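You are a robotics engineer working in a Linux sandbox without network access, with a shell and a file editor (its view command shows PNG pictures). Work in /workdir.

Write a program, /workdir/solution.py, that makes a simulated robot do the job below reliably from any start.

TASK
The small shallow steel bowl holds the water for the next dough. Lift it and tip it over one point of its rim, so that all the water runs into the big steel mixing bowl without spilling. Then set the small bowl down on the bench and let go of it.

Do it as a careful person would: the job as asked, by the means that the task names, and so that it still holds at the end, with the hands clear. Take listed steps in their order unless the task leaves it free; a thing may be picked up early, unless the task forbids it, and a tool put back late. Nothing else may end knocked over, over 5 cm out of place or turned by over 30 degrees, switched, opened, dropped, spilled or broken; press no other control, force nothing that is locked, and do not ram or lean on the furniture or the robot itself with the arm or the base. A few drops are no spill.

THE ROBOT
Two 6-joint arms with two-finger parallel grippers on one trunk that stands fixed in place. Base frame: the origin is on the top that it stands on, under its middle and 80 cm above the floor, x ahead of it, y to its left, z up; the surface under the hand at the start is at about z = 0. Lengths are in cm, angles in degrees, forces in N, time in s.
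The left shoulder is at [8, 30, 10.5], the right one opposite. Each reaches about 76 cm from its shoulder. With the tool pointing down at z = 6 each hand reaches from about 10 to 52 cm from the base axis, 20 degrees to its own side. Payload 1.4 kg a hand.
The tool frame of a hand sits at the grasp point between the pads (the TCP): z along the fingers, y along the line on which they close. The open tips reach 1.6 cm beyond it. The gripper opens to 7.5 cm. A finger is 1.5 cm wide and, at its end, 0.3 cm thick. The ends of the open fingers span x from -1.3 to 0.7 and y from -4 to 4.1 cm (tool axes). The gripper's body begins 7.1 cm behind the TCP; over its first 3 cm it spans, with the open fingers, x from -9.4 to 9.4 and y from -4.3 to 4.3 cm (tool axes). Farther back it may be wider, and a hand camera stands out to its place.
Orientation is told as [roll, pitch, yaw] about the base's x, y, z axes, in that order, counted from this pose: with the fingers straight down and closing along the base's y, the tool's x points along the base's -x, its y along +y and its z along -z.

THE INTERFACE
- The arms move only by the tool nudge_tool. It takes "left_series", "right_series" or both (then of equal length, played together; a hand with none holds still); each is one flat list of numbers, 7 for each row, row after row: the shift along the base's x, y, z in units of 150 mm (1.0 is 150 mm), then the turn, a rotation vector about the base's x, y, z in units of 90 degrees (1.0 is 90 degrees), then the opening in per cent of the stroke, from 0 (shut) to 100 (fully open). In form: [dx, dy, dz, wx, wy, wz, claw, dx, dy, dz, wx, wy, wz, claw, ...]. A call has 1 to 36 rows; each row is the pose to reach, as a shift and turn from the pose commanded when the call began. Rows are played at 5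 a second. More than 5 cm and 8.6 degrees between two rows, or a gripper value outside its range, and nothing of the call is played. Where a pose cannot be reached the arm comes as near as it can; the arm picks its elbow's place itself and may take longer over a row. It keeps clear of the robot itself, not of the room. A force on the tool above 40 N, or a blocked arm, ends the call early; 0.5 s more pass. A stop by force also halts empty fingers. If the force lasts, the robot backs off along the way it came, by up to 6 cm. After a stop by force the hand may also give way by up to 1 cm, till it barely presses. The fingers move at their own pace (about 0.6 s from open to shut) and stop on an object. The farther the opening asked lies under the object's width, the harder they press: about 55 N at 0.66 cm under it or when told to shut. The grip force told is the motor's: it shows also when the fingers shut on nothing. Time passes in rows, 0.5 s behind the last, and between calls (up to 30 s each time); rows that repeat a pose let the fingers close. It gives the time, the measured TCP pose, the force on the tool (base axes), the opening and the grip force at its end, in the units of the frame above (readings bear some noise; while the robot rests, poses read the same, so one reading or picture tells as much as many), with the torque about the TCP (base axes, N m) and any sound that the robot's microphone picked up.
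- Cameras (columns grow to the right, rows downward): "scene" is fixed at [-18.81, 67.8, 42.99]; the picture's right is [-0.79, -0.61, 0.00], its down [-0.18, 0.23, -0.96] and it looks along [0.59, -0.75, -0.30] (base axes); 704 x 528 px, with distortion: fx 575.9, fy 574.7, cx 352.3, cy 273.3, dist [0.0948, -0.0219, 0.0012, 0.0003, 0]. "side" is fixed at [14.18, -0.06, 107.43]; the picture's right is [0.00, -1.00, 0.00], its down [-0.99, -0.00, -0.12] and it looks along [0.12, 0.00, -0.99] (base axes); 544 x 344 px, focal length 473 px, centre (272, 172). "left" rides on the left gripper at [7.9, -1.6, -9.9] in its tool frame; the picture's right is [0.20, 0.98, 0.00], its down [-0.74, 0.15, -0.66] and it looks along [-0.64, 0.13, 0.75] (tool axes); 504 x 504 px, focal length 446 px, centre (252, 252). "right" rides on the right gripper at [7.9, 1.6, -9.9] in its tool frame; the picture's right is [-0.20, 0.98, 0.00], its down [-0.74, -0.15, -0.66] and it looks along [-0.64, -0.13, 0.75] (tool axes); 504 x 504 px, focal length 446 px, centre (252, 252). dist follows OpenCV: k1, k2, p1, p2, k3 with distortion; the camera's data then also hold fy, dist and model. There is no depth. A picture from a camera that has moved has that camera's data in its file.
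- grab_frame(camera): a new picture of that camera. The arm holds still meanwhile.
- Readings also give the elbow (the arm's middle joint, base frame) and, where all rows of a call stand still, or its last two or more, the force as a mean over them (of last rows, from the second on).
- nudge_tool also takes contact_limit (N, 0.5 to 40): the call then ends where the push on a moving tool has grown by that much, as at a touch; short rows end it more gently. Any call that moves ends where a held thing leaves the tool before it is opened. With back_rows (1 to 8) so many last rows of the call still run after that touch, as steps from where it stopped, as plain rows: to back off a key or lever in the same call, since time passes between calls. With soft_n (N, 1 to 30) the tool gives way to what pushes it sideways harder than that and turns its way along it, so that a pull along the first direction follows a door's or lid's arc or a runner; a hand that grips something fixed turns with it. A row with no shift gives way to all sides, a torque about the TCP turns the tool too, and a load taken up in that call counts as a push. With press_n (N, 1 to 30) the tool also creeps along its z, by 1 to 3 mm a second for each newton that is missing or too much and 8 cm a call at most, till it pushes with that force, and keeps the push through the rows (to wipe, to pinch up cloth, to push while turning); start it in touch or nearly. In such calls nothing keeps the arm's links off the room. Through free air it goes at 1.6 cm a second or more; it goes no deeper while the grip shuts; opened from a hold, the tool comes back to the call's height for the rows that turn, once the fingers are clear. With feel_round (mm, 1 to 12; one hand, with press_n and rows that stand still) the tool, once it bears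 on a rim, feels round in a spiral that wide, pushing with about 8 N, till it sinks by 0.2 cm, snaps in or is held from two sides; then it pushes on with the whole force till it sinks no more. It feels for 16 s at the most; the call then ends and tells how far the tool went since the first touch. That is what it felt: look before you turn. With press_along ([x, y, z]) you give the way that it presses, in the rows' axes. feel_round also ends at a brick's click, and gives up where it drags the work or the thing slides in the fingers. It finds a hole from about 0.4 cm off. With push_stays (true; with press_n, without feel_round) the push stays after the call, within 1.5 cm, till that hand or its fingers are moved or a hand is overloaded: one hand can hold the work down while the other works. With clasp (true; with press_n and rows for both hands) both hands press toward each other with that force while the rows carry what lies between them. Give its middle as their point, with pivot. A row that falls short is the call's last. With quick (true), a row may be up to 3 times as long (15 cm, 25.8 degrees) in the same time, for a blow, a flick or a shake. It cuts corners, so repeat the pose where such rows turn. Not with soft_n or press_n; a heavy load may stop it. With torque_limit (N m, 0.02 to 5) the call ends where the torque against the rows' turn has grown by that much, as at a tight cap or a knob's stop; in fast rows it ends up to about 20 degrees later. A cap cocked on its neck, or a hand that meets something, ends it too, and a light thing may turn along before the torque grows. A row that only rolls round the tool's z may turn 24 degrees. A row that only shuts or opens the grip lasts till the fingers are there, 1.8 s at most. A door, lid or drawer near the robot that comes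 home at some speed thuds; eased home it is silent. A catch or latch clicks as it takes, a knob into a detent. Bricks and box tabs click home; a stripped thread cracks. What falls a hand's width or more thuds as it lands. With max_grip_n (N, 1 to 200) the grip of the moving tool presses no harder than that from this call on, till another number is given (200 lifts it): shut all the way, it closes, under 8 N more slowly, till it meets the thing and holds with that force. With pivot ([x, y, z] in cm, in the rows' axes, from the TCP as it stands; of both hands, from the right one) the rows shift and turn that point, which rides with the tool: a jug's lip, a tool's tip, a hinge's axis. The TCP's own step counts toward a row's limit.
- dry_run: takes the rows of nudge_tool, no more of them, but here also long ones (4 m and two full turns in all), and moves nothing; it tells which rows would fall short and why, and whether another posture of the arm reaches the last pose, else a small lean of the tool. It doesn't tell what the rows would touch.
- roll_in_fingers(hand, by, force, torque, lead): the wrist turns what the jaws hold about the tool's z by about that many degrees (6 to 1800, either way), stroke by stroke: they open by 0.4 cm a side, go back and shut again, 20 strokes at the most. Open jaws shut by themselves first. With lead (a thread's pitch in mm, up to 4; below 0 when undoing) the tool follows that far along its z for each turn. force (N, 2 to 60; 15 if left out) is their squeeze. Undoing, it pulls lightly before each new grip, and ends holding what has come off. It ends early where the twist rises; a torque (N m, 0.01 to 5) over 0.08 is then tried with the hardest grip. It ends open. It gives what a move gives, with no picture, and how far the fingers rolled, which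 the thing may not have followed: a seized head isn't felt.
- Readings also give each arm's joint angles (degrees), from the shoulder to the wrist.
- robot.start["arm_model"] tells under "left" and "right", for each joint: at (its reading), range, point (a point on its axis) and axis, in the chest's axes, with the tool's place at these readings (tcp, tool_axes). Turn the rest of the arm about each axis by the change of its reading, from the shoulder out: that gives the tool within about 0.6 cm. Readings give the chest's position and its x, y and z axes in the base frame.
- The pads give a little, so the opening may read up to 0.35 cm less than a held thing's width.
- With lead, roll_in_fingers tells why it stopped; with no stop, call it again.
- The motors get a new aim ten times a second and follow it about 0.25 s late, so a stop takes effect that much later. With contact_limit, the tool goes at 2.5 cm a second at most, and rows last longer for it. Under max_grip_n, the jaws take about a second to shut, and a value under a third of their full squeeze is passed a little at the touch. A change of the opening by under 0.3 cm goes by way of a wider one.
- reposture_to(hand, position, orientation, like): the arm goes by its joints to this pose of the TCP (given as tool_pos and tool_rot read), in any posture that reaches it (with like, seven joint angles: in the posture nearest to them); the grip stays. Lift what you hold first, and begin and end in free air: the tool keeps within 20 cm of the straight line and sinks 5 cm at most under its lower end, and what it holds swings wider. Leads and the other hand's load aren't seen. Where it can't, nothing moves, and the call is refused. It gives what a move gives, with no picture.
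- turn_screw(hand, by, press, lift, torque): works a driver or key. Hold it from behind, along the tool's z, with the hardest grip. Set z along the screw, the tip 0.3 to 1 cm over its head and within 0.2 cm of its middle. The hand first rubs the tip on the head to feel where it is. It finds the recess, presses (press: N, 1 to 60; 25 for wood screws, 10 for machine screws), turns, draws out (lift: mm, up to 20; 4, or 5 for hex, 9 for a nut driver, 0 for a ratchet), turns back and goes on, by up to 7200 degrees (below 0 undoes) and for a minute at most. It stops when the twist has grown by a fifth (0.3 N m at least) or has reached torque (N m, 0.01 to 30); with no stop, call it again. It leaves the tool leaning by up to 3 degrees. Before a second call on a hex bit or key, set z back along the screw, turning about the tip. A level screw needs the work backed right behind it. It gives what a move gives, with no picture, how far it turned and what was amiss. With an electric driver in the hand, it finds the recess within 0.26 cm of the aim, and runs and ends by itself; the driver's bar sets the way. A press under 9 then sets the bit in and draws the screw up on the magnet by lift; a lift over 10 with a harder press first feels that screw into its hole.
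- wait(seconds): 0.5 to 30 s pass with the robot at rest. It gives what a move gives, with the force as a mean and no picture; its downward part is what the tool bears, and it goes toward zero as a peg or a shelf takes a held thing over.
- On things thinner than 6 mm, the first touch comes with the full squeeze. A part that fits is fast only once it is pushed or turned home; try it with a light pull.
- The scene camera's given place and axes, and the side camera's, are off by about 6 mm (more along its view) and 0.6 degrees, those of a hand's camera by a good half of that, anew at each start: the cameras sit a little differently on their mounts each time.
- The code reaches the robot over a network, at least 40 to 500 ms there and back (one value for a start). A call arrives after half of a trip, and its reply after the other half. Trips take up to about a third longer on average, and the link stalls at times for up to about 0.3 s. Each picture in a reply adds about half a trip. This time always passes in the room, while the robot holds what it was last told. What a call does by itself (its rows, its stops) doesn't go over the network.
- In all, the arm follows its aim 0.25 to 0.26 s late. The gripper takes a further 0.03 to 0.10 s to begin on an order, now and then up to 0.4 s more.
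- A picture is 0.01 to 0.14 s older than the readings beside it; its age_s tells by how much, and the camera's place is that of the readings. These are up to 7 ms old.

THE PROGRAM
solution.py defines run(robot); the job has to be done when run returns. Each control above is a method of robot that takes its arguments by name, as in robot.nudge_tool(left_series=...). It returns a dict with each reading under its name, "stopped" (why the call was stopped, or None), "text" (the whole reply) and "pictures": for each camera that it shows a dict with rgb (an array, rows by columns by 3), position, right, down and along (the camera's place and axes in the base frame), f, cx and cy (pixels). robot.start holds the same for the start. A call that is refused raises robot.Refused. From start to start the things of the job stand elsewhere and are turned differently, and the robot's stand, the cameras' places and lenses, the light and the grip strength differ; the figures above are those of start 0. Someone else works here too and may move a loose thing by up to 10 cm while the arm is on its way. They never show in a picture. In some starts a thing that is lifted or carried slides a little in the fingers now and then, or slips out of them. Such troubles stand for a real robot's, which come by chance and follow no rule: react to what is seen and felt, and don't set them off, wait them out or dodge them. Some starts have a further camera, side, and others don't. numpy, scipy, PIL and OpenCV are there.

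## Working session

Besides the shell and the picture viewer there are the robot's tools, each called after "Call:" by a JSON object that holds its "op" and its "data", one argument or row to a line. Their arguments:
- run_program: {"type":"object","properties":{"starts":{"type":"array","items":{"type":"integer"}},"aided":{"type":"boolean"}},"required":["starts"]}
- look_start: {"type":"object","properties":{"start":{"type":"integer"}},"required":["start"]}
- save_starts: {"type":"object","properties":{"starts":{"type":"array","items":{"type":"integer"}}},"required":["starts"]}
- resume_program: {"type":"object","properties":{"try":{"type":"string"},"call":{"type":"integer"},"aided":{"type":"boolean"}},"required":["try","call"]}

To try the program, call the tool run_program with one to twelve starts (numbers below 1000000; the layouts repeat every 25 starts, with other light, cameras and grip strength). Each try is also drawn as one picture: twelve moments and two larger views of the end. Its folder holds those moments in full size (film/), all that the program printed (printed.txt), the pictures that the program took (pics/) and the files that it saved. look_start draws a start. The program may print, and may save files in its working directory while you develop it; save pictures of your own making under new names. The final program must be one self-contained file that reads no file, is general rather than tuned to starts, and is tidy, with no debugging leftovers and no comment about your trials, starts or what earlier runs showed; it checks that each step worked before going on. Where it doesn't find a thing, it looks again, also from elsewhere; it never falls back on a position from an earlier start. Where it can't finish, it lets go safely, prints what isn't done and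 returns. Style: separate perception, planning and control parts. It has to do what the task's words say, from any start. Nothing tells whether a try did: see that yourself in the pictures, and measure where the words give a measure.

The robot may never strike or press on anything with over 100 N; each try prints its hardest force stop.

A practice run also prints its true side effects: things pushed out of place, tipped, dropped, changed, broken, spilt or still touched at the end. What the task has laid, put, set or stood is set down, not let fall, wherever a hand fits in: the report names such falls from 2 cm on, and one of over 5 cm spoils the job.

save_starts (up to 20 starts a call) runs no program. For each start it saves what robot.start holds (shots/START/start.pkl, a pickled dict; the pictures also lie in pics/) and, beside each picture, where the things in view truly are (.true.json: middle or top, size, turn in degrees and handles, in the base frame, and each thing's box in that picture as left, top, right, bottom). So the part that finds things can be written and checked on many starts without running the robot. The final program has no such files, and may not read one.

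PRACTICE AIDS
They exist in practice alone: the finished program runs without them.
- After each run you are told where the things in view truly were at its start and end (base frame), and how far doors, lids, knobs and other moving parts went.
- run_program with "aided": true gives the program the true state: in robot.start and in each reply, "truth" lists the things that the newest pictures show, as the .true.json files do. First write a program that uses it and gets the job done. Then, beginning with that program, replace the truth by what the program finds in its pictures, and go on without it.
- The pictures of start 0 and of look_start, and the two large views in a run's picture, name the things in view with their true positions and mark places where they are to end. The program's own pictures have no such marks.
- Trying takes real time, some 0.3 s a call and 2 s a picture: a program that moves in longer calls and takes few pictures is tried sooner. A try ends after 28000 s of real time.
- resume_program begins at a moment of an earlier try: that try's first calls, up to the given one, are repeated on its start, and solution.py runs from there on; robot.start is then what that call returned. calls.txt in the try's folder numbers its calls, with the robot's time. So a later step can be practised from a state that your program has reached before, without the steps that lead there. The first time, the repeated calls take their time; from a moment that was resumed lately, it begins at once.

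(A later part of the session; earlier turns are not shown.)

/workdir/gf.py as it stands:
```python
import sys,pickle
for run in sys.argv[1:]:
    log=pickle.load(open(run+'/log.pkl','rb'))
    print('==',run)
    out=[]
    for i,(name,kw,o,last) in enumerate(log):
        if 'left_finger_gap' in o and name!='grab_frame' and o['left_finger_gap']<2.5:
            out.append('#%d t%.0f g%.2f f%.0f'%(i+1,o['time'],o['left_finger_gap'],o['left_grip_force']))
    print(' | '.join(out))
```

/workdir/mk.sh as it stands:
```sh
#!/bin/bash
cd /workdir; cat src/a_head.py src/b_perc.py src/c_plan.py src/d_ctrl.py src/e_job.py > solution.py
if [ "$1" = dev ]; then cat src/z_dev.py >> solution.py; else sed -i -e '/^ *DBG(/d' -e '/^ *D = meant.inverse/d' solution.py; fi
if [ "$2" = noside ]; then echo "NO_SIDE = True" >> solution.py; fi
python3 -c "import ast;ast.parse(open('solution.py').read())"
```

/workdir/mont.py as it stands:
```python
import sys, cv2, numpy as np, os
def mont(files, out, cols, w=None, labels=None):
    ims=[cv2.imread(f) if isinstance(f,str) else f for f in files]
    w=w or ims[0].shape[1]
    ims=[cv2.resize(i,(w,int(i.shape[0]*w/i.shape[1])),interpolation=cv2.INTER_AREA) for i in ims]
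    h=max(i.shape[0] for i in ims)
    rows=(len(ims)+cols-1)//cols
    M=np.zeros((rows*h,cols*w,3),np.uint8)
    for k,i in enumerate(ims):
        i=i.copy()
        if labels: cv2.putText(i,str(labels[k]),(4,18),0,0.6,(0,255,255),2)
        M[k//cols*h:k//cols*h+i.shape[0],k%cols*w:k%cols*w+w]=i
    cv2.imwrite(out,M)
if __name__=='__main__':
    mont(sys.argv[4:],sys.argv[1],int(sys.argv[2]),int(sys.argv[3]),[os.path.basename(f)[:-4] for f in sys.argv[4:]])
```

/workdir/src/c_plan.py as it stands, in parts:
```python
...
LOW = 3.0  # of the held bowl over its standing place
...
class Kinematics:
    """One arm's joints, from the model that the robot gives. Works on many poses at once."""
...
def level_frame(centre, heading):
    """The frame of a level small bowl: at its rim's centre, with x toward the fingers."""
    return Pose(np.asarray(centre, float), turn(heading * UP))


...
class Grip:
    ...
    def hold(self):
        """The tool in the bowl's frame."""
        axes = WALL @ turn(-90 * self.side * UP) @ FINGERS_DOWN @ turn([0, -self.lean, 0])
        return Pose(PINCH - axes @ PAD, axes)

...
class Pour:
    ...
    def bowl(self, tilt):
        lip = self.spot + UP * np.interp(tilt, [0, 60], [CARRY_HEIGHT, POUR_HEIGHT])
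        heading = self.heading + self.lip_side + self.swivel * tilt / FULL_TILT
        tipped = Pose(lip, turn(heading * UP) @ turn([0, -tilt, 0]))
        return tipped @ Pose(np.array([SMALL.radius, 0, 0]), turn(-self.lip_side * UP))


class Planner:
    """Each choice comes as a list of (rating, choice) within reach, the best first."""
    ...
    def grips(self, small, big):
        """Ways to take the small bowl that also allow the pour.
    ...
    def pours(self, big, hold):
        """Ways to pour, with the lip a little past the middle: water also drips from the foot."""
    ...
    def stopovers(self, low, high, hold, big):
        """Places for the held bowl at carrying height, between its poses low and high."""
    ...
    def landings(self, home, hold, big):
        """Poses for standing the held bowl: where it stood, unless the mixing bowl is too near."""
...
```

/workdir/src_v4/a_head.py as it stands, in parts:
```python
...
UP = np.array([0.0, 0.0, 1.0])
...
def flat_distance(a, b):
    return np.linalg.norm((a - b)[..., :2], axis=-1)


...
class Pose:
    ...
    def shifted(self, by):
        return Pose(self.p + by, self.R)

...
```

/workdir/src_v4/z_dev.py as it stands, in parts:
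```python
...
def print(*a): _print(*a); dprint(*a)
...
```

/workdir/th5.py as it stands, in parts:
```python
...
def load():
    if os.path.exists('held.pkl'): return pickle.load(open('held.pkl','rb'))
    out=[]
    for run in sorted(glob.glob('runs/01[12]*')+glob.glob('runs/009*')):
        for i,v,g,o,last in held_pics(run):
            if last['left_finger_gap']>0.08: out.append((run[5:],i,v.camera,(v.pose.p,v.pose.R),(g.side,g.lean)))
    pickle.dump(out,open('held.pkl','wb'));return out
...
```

View /workdir/v/a.png

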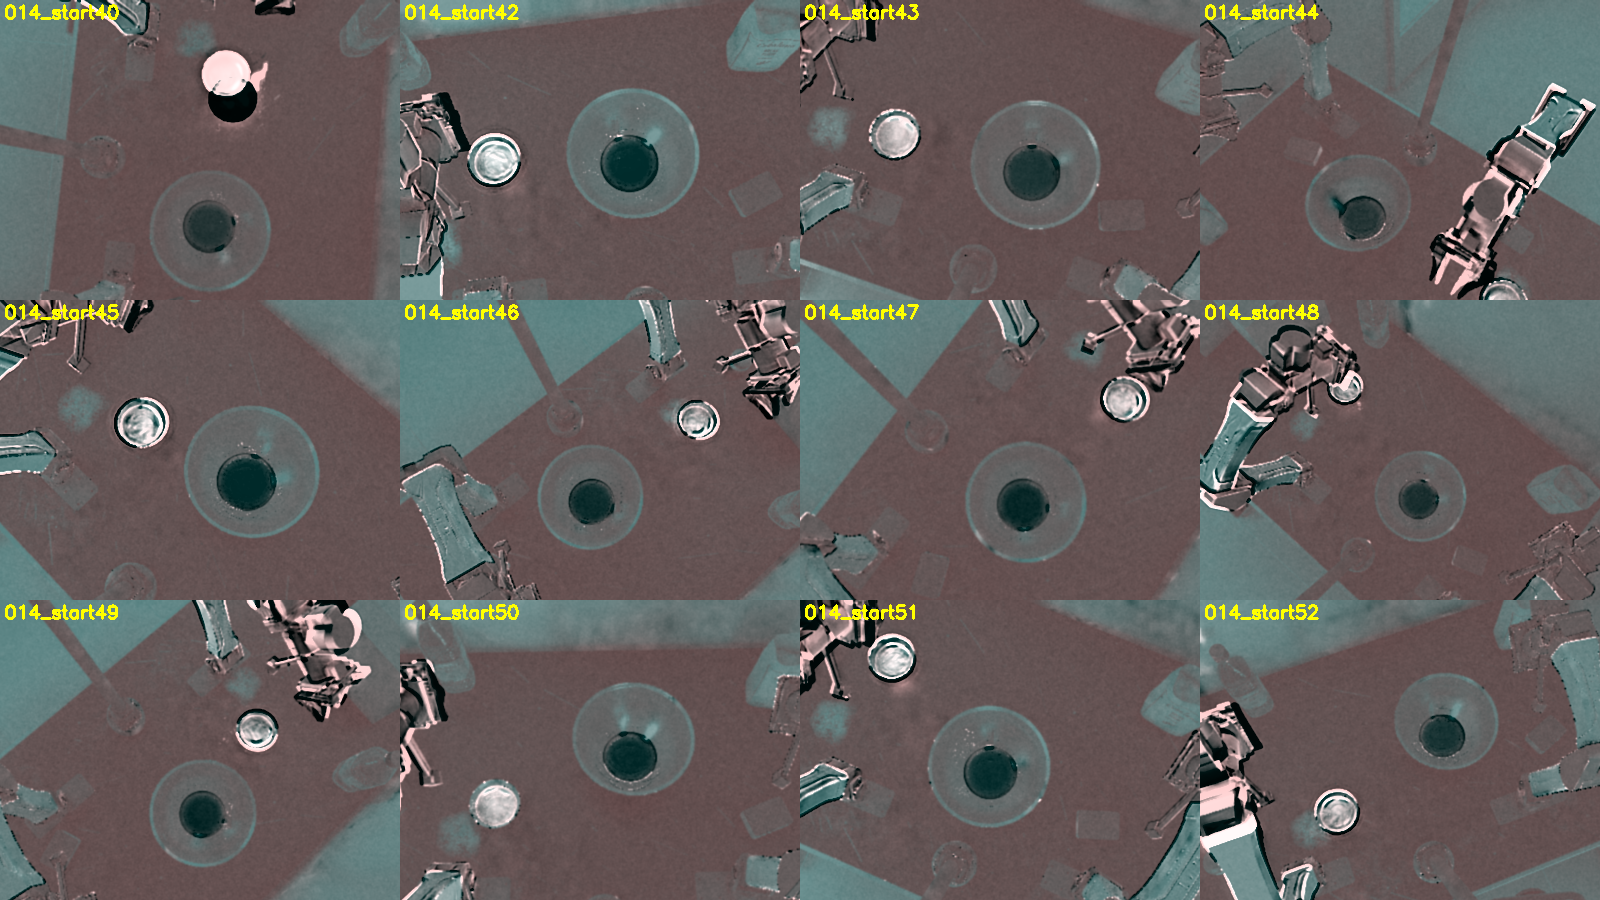

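```bash
cd /workdir; sed -n 1,40p runs/014_start40/dbg.txt | cut -c1-170; python3 - <<'E'
import cv2,glob,numpy as np
from mont import mont
fs=['runs/014_start40/pics/%03d_left.png'%i for i in (16,20,23,26,29,31)]
ims=[(255*(cv2.imread(f)/255.)**0.7).astype(np.uint8) for f in fs]
mont(ims,'v/a.png',3,460,labels=[f[-12:] for f in fs])
E
```

```text
      [1 t1] [40.03, 29.68, 11.26] gap 7.51 F [0.1, -0.3, 0.5]  
      [2 t4] [40.03, 29.68, 11.26] gap 7.51 F [0.0, 0.0, 0.0]  
      [3 t6] [40.03, 29.68, 11.26] gap 7.51 F [0.1, -0.3, -0.2]  
      [4 t9] [35.82, 30.04, 32.81] gap 5.29 F [-1.4, -1.0, -2.4]  
      [5 pic left] [('small', [29.7, 16.9, 2.1], 0), ('steel', [27.0, -14.2, 6.3], 0)]
  mount [ 7.84 -1.57 -9.21] 0.93
      [6 pic side] [('small', [29.7, 16.9, 2.1], 0), ('steel', [27.0, -14.2, 6.3], 0)]
  survey side mixing bowl rim [ 26.92 -13.77  13.27] [-0. -0.  1.] 1.00
      [7 pic side] [('small', [29.7, 16.9, 2.1], 0), ('steel', [27.0, -14.2, 6.3], 0)]
  survey side small bowl rim [29.87 17.04  5.67] [-0.   -0.01  1.  ] 1.00
  Grip(side=-1, lean=30.0, heading=np.float64(233.9925518161129))
      [8 t15] [27.19, 15.06, 11.11] gap 2.99 F [-0.4, 1.3, 0.2]  
      [9 pic left] [('small', [29.7, 16.9, 2.1], 0), ('steel', [27.0, -14.2, 6.3], 0)]
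  standing small bowl rim [29.66 15.12  4.17] [-0.04  0.05  1.  ] 0.80
      [10 t18] [25.32, 10.42, 7.32] gap 2.99 F [1.0, -1.3, 1.1]  
      [11 pic left] [('small', [29.7, 16.9, 2.1], 0), ('steel', [27.0, -14.2, 6.3], 0)]
  near rim [29.24 15.14  4.59] [-0.  0.  1.] 0.67 [-0.13 -0.33  0.51]
  off [ 0.67  0.78 -3.27] 0.77
      [12 t21] [26.07, 11.34, 3.96] gap 2.99 F [-0.5, -1.2, 0.5]  
      [13 pic left] [('small', [29.7, 16.9, 2.1], 0), ('steel', [27.0, -14.2, 6.3], 0)]
  near rim [29.29 15.31  4.65] [-0. -0.  1.] 0.56 [0.06 0.16 0.06]
  off [-0.02  0.02  0.13] 0.52
      [14 t28] [26.1, 11.16, 3.98] gap 0.45 F [-0.9, 0.5, -0.3]  
      [15 t31] [25.81, 11.36, 6.78] gap 0.45 F [1.0, 1.6, -3.6]  
      [16 pic left] [('small', [29.5, 16.8, 4.9], 2), ('steel', [27.0, -14.2, 6.3], 0)]
  held 0.55 shift [ 0.11 -0.    0.15] rot [-1.45  1.95  0.11]
      [17 t34] [26.58, 12.81, 19.92] gap 0.28 F [-0.6, 0.6, -3.1]  
      [18 pic left] [('small', [31.6, 15.0, 16.7], 7), ('steel', [27.0, -14.2, 6.3], 0)]
  held 0.47 shift [ 0.04 -0.   -0.38] rot [ 4.39  2.05 -1.43]
  Pour(spot=array([ 28.27, -13.12,   0.  ]), heading=np.float64(-184.46606577724592), swivel=np.float64(30.0), lip_side=np.float64(20.0))
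      [20 t39] [17.87, -13.95, 20.54] gap 0.24 F [-1.0, 4.2, -3.5]  
      [21 pic left] [('small', [24.1, -12.9, 16.4], 5), ('steel', [27.0, -14.2, 6.3], 0)]
  held 0.54 shift [ 0.15 -0.   -0.94] rot [ 8.18  0.75 -1.84]
Trouble: the small bowl has slid too far down the fingers.
      [22 t44] [26.37, 12.5, 21.03] gap 0.19 F [1.0, -4.0, 0.7]  
      [23 pic left] [('small', [31.8, 15.4, 16.4], 4), ('steel', [27.0, -14.2, 6.3], 0)]
  held 0.64 shift [ 0.19 -0.   -1.88] rot [ 8.26 -0.88 -2.84]
      [24 t47] [24.8, 11.67, 8.95] gap 0.19 F [0.6, 1.1, -0.1]  
      [25 pic left] [('small', [29.9, 16.8, 5.0], 0), ('steel', [27.0, -14.2, 6.3], 0)]
  held 0.7 shift [ 0.19 -0.   -1.89] rot [ 8.27 -0.89 -2.86]
```

View /workdir/v/a.png

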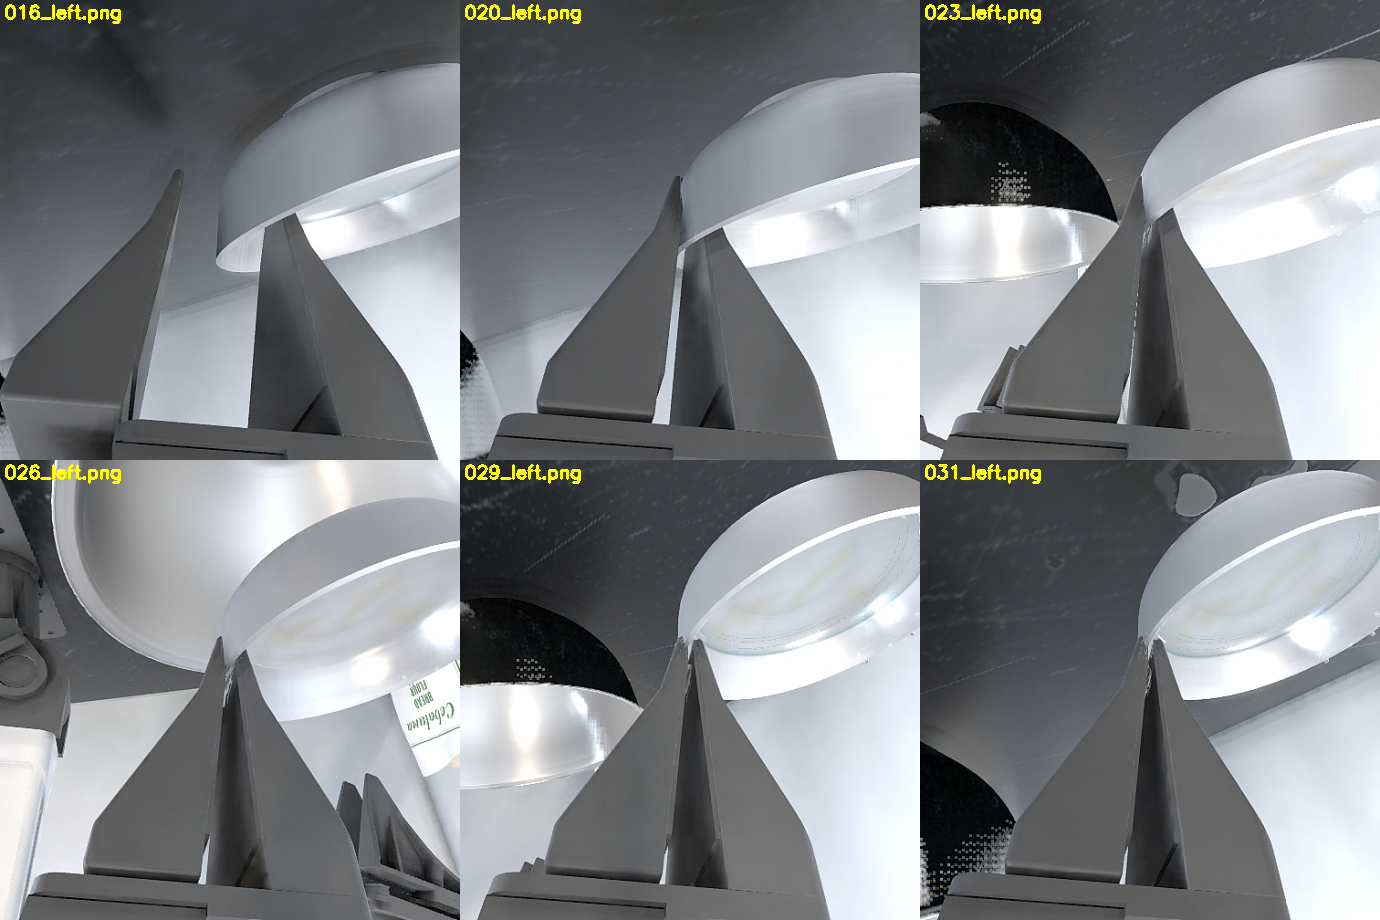

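```bash
cd /workdir; cat > sl.py <<'E'
import sys,re,os
for run in sys.argv[1:]:
    f=run+'/dbg.txt' if os.path.exists(run+'/dbg.txt') else run+'/printed.txt'
    out=[];t='';gap='';mx=0
    for l in open(f):
        m=re.match(r'\s+\[(\d+) t(\d+)\].*gap ([\d.-]+) F',l)
        if m:
            t,gap=m.group(2),m.group(3)
            if 'left the tool' in l: out.append('OUT@%s z%s'%(t,l.split(']')[1].split(',')[2]));mx=9
            continue
        m=re.match(r'\s+held ([\d.]+) shift \[(.*?)\] rot \[(.*?)\]',l)
        if m and float(m.group(1))>0.33:
            s=[float(x) for x in m.group(2).split()];r=[float(x) for x in m.group(3).split()]
            out.append('%s:%.1f/%.0f/%s'%(t,-s[2],r[0],gap[1:])); mx=max(mx,-s[2],abs(r[0])/12,(0.26-float(gap))*20)
        if l.startswith('Trouble'): out.append('T')
    if mx>0.35: print(run[5:].replace('_start',' '),' '.join(out))
E
python3 sl.py runs/009_* runs/01[0-4]_*; ls -d runs/009_* runs/01[0-4]_* | wc -l
```

```text
009 10 29:-0.1/-1/.28 33:0.2/1/.25 41:1.1/3/.23 53:1.1/3/.17 59:1.1/3/.17 70:1.1/3/.17
009 19 34:-0.1/-1/.45 38:-0.1/-1/.45 46:-0.1/-1/.45 58:-0.1/1/.35 65:-0.1/1/.32 T OUT@76 z 6.74
009 3 43:-0.1/-1/.33 47:0.5/-0/.29 54:0.5/0/.29 65:1.0/-2/.28 72:1.5/-3/.26 OUT@79 z 22.04 T
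009 5 35:-0.2/-0/.28 39:-0.2/-0/.28 46:-0.2/-1/.28 59:-0.1/0/.23 66:-0.2/-0/.23 75:-0.2/-0/.24
010 11 38:-0.1/-1/.69 49:0.1/0/.54 61:0.3/-0/.45 OUT@72 z 20.05 T
010 12 39:0.5/0/.37 46:0.6/-0/.37 57:0.6/0/.35 67:0.5/0/.35 71:0.5/0/.35
010 19 43:0.2/0/.5 47:0.8/-3/.26 54:0.9/-0/.26 T 60:0.9/-1/.26 65:0.9/0/.26 105:0.2/1/.6 108:0.1/1/.6 115:0.1/1/.6 126:0.1/0/.53 137:0.6/4/.19 140:0.6/4/.19
010 3 31:-0.0/-1/.66 35:0.2/-4/.6 41:0.1/-1/.6 52:0.2/-2/.53 62:0.6/-3/.43 65:0.6/-3/.43
010 7 35:0.5/-1/.43 38:1.4/6/.24 T 41:1.4/6/.24 82:0.5/-1/.3 86:0.6/4/.26 90:1.0/6/.27 T 95:1.0/6/.27 99:1.0/6/.27 141:0.4/-1/.27 145:0.6/4/.26 149:0.6/4/.26 160:0.6/6/.24 170:0.6/6/.24 173:0.6/6/.24
011 11 37:-0.1/-1/.3 41:-0.3/0/.29 48:-0.2/1/.29 60:-0.1/-0/.26 70:-0.2/0/.25 T OUT@74 z 6.23 T
011 13 30:0.2/-3/.37 33:0.3/-4/.33 39:0.2/-2/.31 50:0.2/-4/.27 59:0.7/1/.22 62:0.6/1/.22
011 14 36:-0.2/-1/.4 41:0.7/0/.32 47:0.8/0/.32 59:0.8/1/.23 68:1.2/3/.2 73:1.2/3/.2
011 17 41:-0.1/-1/.28 45:-0.1/-2/.28 51:-0.1/3/.27 63:0.7/1/.22 73:1.0/-1/.2 76:1.0/-1/.2
011 19 36:-0.1/1/.4 39:0.1/3/.31 46:0.1/4/.31 57:0.3/3/.27 67:0.1/3/.28 T OUT@72 z 6.36 T
011 22 30:-0.1/-1/.32 33:0.3/0/.31 50:0.8/2/.19 59:0.8/2/.19 62:1.2/2/.2
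011 24 39:0.1/3/.42 43:0.1/3/.42 48:0.1/4/.4 59:0.2/4/.39 68:0.2/3/.31 72:0.2/3/.31
012 19 48:0.7/2/.25 52:1.3/2/.25 T 56:1.2/2/.25 105:-0.1/-1/.41 109:0.3/2/.33 128:0.8/1/.24 138:1.3/1/.2 142:1.2/2/.2
012 32 51:-0.1/-2/.41 55:-0.1/-2/.41 60:0.1/2/.26 71:0.1/2/.24 80:0.1/5/.22 84:0.1/6/.22
013 11 54:-0.1/-1/.32 58:-0.2/0/.32 64:-0.1/-0/.32 77:-0.1/-0/.3 87:-0.0/2/.24 90:0.0/2/.24
013 19 45:-0.1/0/.42 49:0.0/-1/.36 56:-0.1/-0/.27 68:0.0/-1/.26 78:0.1/-1/.23 82:0.4/5/.22
013 34 45:0.0/-0/.36 49:-0.0/0/.36 54:-0.0/-1/.36 65:-0.0/-0/.33 75:-0.0/8/.24 78:0.1/7/.26
013 35 43:-0.1/-2/.47 47:-0.1/-1/.42 54:-0.0/2/.31 66:0.2/6/.24 76:0.3/14/.23 OUT@80 z 9.06 T 122:-0.1/-1/.4 125:-0.1/-1/.4
013 36 46:-0.1/-1/.45 49:-0.2/3/.39 56:-0.2/3/.39 68:0.1/4/.3 78:0.5/10/.23 82:0.4/10/.23
013 39 42:-0.0/-1/.42 46:0.3/-1/.42 51:0.2/-1/.32 62:0.4/-0/.26 71:0.4/0/.26 75:0.4/-0/.26
014 40 31:-0.1/-1/.45 34:0.4/4/.28 39:0.9/8/.24 T 44:1.9/8/.19 47:1.9/8/.19 85:-0.2/-1/.43 88:-0.2/-1/.43 93:-0.1/1/.26 103:0.0/1/.25 112:1.1/4/.22 OUT@115 z 8.63 T T 163:-0.2/-1/.44 166:-0.2/-1/.44
014 45 35:0.0/0/.42 38:0.0/0/.42 43:0.1/-1/.41 53:-0.2/-1/.25 62:0.2/-8/.23 65:0.1/-8/.23
014 46 33:-0.0/-2/.43 37:0.0/1/.31 43:0.7/5/.27 54:0.7/4/.22 63:0.7/5/.22 67:0.6/4/.22
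014 47 31:-0.1/-1/.45 35:-0.0/-2/.45 41:-0.1/3/.29 51:0.3/7/.24 60:0.3/7/.23 63:0.7/8/.23
014 48 31:0.0/2/.04 34:0.2/1/.35 40:0.2/1/.35 50:0.3/1/.29 60:0.1/3/.23 63:0.3/5/.23
014 49 41:0.1/2/.41 45:0.1/3/.41 51:0.1/2/.34 62:0.5/1/.22 70:1.2/0/.2 75:1.2/0/.2
014 50 33:-0.4/-0/.46 37:0.6/-5/.41 42:0.4/-3/.41 53:0.5/-5/.4 62:0.5/-5/.4 65:0.6/-3/.4
014 51 37:-0.1/1/.32 41:-0.1/1/.31 49:0.1/-2/.26 61:-0.0/-2/.22 71:0.1/-7/.21 74:0.1/-7/.21
014 52 46:0.3/2/.35 49:0.3/2/.35 54:0.1/2/.35 64:0.3/2/.29 73:0.0/3/.22 76:0.2/5/.22
62
```

```bash
cd /workdir; python3 gf.py runs/014_start48 runs/014_start50; sed -n 12,32p runs/014_start48/dbg.txt | cut -c1-150;  sed -n 12,32p runs/014_start50/dbg.txt | cut -c1-150; ls runs/014_start48/pics/*left.png runs/014_start50/pics/*left.png | tr '\n' ' '
```

```text
== runs/014_start48
#14 t28 g0.41 f60 | #15 t31 g1.04 f3 | #17 t34 g0.35 f60 | #20 t40 g0.35 f60 | #23 t49 g0.29 f60 | #24 t50 g0.29 f60 | #26 t56 g0.23 f60 | #27 t60 g0.23 f60 | #29 t63 g0.23 f60 | #31 t66 g0.23 f60
== runs/014_start50
#14 t30 g0.47 f55 | #15 t33 g0.46 f55 | #17 t37 g0.41 f55 | #20 t42 g0.41 f55 | #23 t51 g0.40 f54 | #24 t53 g0.40 f55 | #26 t58 g0.40 f55 | #27 t62 g0.40 f55 | #29 t65 g0.40 f55 | #31 t68 g0.40 f55
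      [8 t15] [34.6, 35.45, 10.94] gap 2.99 F [1.4, 0.2, 1.5]  
      [9 pic left] [('small', [37.0, 39.0, 2.1], 0), ('steel', [25.1, -3.0, 6.3], 0)]
  standing small bowl rim [36.69 39.14  3.15] [0.04 0.01 1.  ] 0.70
      [10 t18] [34.15, 33.46, 6.5] gap 2.99 F [3.0, 0.4, 0.5]  
      [11 pic left] [('small', [37.0, 39.0, 2.1], 0), ('steel', [25.1, -3.0, 6.3], 0)]
  near rim [36.95 39.13  3.  ] [-0.    0.01  1.  ] 0.66 [-0.03 -0.07 -0.25]
  off [ 0.51  1.16 -3.96] 1.76
      [12 t21] [34.6, 34.65, 2.56] gap 2.99 F [0.4, -0.6, 1.8]  
      [13 pic left] [('small', [37.0, 39.0, 2.1], 0), ('steel', [25.1, -3.0, 6.3], 0)]
  near rim [37.   39.25  2.98] [-0.    0.01  1.  ] 0.58 [ 0.05  0.06 -0.1 ]
  off [ 0.11  0.03 -0.09] 0.35
      [14 t28] [34.61, 34.59, 2.45] gap 0.41 F [-2.5, -0.3, 0.5]  
      [15 t31] [34.4, 34.52, 5.35] gap 1.04 F [1.0, -0.5, -3.2]  
      [16 pic left] [('small', [36.9, 38.8, 4.7], 2), ('steel', [25.1, -3.0, 6.3], 0)]
  held 0.55 shift [ 0.09  0.   -0.02] rot [ 1.81  0.81 -0.05]
      [17 t34] [34.95, 36.22, 20.12] gap 0.35 F [-2.4, -1.8, -2.6]  
      [18 pic left] [('small', [38.7, 39.6, 19.5], 2), ('steel', [25.1, -3.0, 6.3], 0)]
  held 0.56 shift [ 0.09  0.   -0.24] rot [ 1.44  1.41 -0.46]
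  Pour(spot=array([26.8 , -2.89,  0.  ]), heading=np.float64(-194.87031829217426), swivel=np.float64(60.0), lip_side=np.float64(20.0))
      [20 t40] [16.47, -1.31, 20.19] gap 0.35 F [-0.7, 2.4, -3.6]  
      [21 pic left] [('small', [20.3, -4.3, 19.0], 1), ('steel', [25.1, -3.0, 6.3], 0)]
      [8 t16] [23.07, 21.23, 11.03] gap 3.01 F [0.1, 2.3, -2.5]  
      [9 pic left] [('small', [25.1, 23.5, 2.1], 0), ('steel', [36.7, -7.1, 6.3], 0)]
  standing small bowl rim [25.84 24.35  4.  ] [ 0.   -0.05  1.  ] 0.82
      [10 t19] [24.6, 17.7, 7.19] gap 3.01 F [-0.1, 1.8, 0.1]  
      [11 pic left] [('small', [25.1, 23.5, 2.1], 0), ('steel', [36.7, -7.1, 6.3], 0)]
  near rim [26.09 23.93  4.  ] [-0.01 -0.    1.  ] 0.61 [ 0.25 -0.06  0.14]
  off [ 0.33  1.24 -3.76] 0.91
      [12 t23] [24.91, 18.81, 3.32] gap 3.01 F [2.8, -1.0, -0.1]  
      [13 pic left] [('small', [25.1, 23.5, 2.1], 0), ('steel', [36.7, -7.1, 6.3], 0)]
  near rim [26.04 23.89  3.98] [-0. -0.  1.] 0.53 [-0.03 -0.03  0.  ]
  off [-0.01  0.1   0.1 ] 0.32
      [14 t30] [24.94, 18.84, 3.29] gap 0.47 F [-1.0, 2.6, 0.3]  
      [15 t33] [24.97, 18.71, 6.19] gap 0.46 F [0.0, 0.4, -2.0]  
      [16 pic left] [('small', [25.3, 23.2, 5.0], 1), ('steel', [36.7, -7.1, 6.3], 0)]
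  held 0.55 shift [0.11 0.   0.38] rot [-0.23 -1.26 -0.79]
      [17 t37] [27.53, 18.72, 19.75] gap 0.41 F [-0.6, -1.2, -1.7]  
      [18 pic left] [('small', [30.0, 22.4, 18.2], 3), ('steel', [36.7, -7.1, 6.3], 0)]
  held 0.48 shift [ 0.03  0.   -0.58] rot [-4.85  1.14  1.17]
  Pour(spot=array([37.85, -5.15,  0.  ]), heading=np.float64(-169.61077490972247), swivel=np.float64(30.0), lip_side=np.float64(20.0))
      [20 t42] [27.81, -8.04, 20.31] gap 0.41 F [-1.3, 3.7, -2.5]  
      [21 pic left] [('small', [32.3, -7.9, 18.5], 1), ('steel', [36.7, -7.1, 6.3], 0)]
runs/014_start48/pics/000_left.png runs/014_start48/pics/006_left.png runs/014_start48/pics/011_left.png runs/014_start48/pics/013_left.png runs/014_start48/pics/016_left.png runs/014_start48/pics/020_left.png runs/014_start48/pics/023_left.png runs/014_start48/pics/027_left.png runs/014_start48/pics/032_left.png runs/014_start48/pics/036_left.png runs/014_start48/pics/039_left.png runs/014_start48/pics/045_left.png runs/014_start50/pics/000_left.png runs/014_start50/pics/006_left.png runs/014_start50/pics/011_left.png runs/014_start50/pics/013_left.png runs/014_start50/pics/016_left.png runs/014_start50/pics/020_left.png runs/014_start50/pics/023_left.png runs/014_start50/pics/027_left.png runs/014_start50/pics/032_left.png runs/014_start50/pics/036_left.png runs/014_start50/pics/039_left.png runs/014_start50/pics/045_left.png 
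```

```bash
cd /workdir; cat tp.py | head -60; cat lib.py | head -30; nproc
```

```text
import sys,pickle,json,glob,os,time
exec(open('src/a_head.py').read()+open('src/b_perc.py').read())
for s in sorted(int(x) for x in os.listdir('shots')):
    if not os.path.exists(f'shots/{s}/start.pkl'): continue
    d=pickle.load(open(f'shots/{s}/start.pkl','rb')); th={}
    for f in glob.glob(f'shots/{s}/pics/*.true.json'):
        for t in json.load(open(f))['things']: th[t['name']]=t
    out=f'{s:3d}'; t0=time.time()
    big=np.r_[th['steel mixing bowl']['centre'][:2],12.5]; sm=np.r_[th['small steel bowl']['centre'][:2],4.1]
    for cam in('side','scene'):
        v=View(d['pictures'][cam])
        for sh,tr,al in((BIG,big,lambda c:True),(SMALL,sm,lambda c:flat_distance(c,big)>15)):
            r=find_standing(v,sh,(8,-40),(60,60),0.8,0.7,al)
            out+=' | '+('None' if r is None else '%5.1f %5.1f %5.1f s%.2f%s'%(*(r.centre-tr),r.support,'*' if flat_distance(r.centre,tr)>3.5 else ' '))
    print(out,'%.1fs'%(time.time()-t0))
import numpy as np, cv2, pickle
from scipy.spatial.transform import Rotation as Rot
R0=np.diag([-1.,1.,-1.])
def rpy2R(r): return Rot.from_euler('xyz',r,degrees=True).as_matrix()@R0
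def R2rpy(R): return Rot.from_matrix(R@R0).as_euler('xyz',degrees=True)
def turn(axis,deg):
    a=np.asarray(axis,float); return Rot.from_rotvec(a/np.linalg.norm(a)*np.radians(deg)).as_matrix()
def rv(R): return Rot.from_matrix(R).as_rotvec(degrees=True)
def rod(a,t):
    K=np.array([[0,-a[2],a[1]],[a[2],0,-a[0]],[-a[1],a[0],0]]); return np.eye(3)+np.sin(t)*K+(1-np.cos(t))*K@K
class Kin:
    def __init__(s,start,hand):
        m=start['arm_model'][hand]; s.idx=[i for i,a in enumerate(m['axis']) if np.linalg.norm(a)>0.5]
        c=np.array(start['chest position'])
        s.ax=np.array([m['axis'][i] for i in s.idx],float); s.ax/=np.linalg.norm(s.ax,axis=1)[:,None]
        s.pt=np.array([m['point'][i] for i in s.idx])+c
        s.at=np.array([m['at'][i] for i in s.idx]); s.rng=np.array([m['range'][i] for i in s.idx])
        s.tcp=np.array(m['tcp'])+c; s.R=rpy2R(start[hand+'_tool_rot'])
    def fk(s,q):
        R=np.eye(3); t=np.zeros(3); P=[];A=[]
        for a,p,d in zip(s.ax,s.pt,np.radians(q-s.at)):
            P.append(R@p+t); A.append(R@a)
            r=rod(a,d); t=t+R@(p-r@p); R=R@r
        return R@s.tcp+t, R@s.R, np.array(P), np.array(A)
    def ik(s,p,R,q,it=40):
        q=np.array(q,float)
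        for _ in range(it):
            pp,RR,P,A=s.fk(q)
            e=np.r_[p-pp,20*np.radians(rv(R@RR.T))]
            if np.linalg.norm(e)<0.02: return q,True
2
```

```bash
cd /workdir; cat > tpl.py <<'E'
import sys,pickle,time
DBG=lambda *a:None
exec(''.join(open('src/%s.py'%n).read() for n in ('a_head','b_perc','c_plan')))
np.set_printoptions(precision=1,suppress=True)
d=pickle.load(open('shots/0/start.pkl','rb'))
P=Planner(Kinematics(d,'left'))
rng=np.random.default_rng(int(sys.argv[1])); n=0; bad=0; t0=time.time(); low=[]
while n<int(sys.argv[2]):
    sm=np.r_[rng.uniform(17,44),rng.uniform(12,46),4.1]; big=np.r_[rng.uniform(19,42),rng.uniform(-21,7),12.5]
    if not 22<flat_distance(sm,big)<50 or np.hypot(*big[:2])<20: continue
    n+=1
    g=P.grips(sm,big)
    if not g: print('no grip',sm,big); bad+=1; continue
    r,grip=g[0]; hold=grip.hold(); p=P.pours(big,hold)
    st=level_frame(sm,grip.heading); lowp=st.shifted(LOW*UP)
    s=P.stopovers(lowp,p[0][1].bowl(0),hold,big); l=P.landings(st,hold,big)
    if not s or not l: print('no stop' if not s else 'no landing',sm,big); bad+=1; continue
    m=min(r,p[0][0],s[0][0],l[0][0])
    if m<3: print('tight',sm,big,np.array([r,p[0][0],s[0][0],l[0][0]]))
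print(n,bad,time.time()-t0)
E
(OMP_NUM_THREADS=1 python3 tpl.py 1 70 > v/p1.txt &  OMP_NUM_THREADS=1 python3 tpl.py 2 70 > v/p2.txt; wait); cat v/p1.txt v/p2.txt
```

```text
70 0 104.832448720932
70 0 105.67567849159241
```

```bash
cd /workdir; ./mk.sh; grep -nE "DBG|truth|open\(|pickle|print" solution.py; awk 'length>100' solution.py | wc -l; tail -25 solution.py; cp solution.py solution_final1.py
```

```text
1061:        print(f"Trouble: {trouble}.")
1077:    print(f"Not done: {'; '.join(left)}." if left else "Done: poured, set down and let go.")
0
            self.let_go()
        self.raise_hand()


def works(step, robot):
    try:
        step()
    except (Trouble, robot.Refused) as trouble:
        print(f"Trouble: {trouble}.")
        return False
    return True


def run(robot):
    job = Job(robot)
    clear = any(works(job.go_on, robot) for _ in range(ATTEMPTS))
    if not clear:
        free = works(job.let_go, robot) or works(job.let_go_here, robot)
        clear = free and works(job.raise_hand, robot)
    steps = {"pouring the water into the mixing bowl": job.poured,
             "keeping all the water: the full bowl left the fingers": not job.dropped_full,
             "setting the emptied small bowl down on the bench": job.placed,
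             "taking the hand clear": clear}
    left = [step for step, done in steps.items() if not done]
    print(f"Not done: {'; '.join(left)}." if left else "Done: poured, set down and let go.")
```

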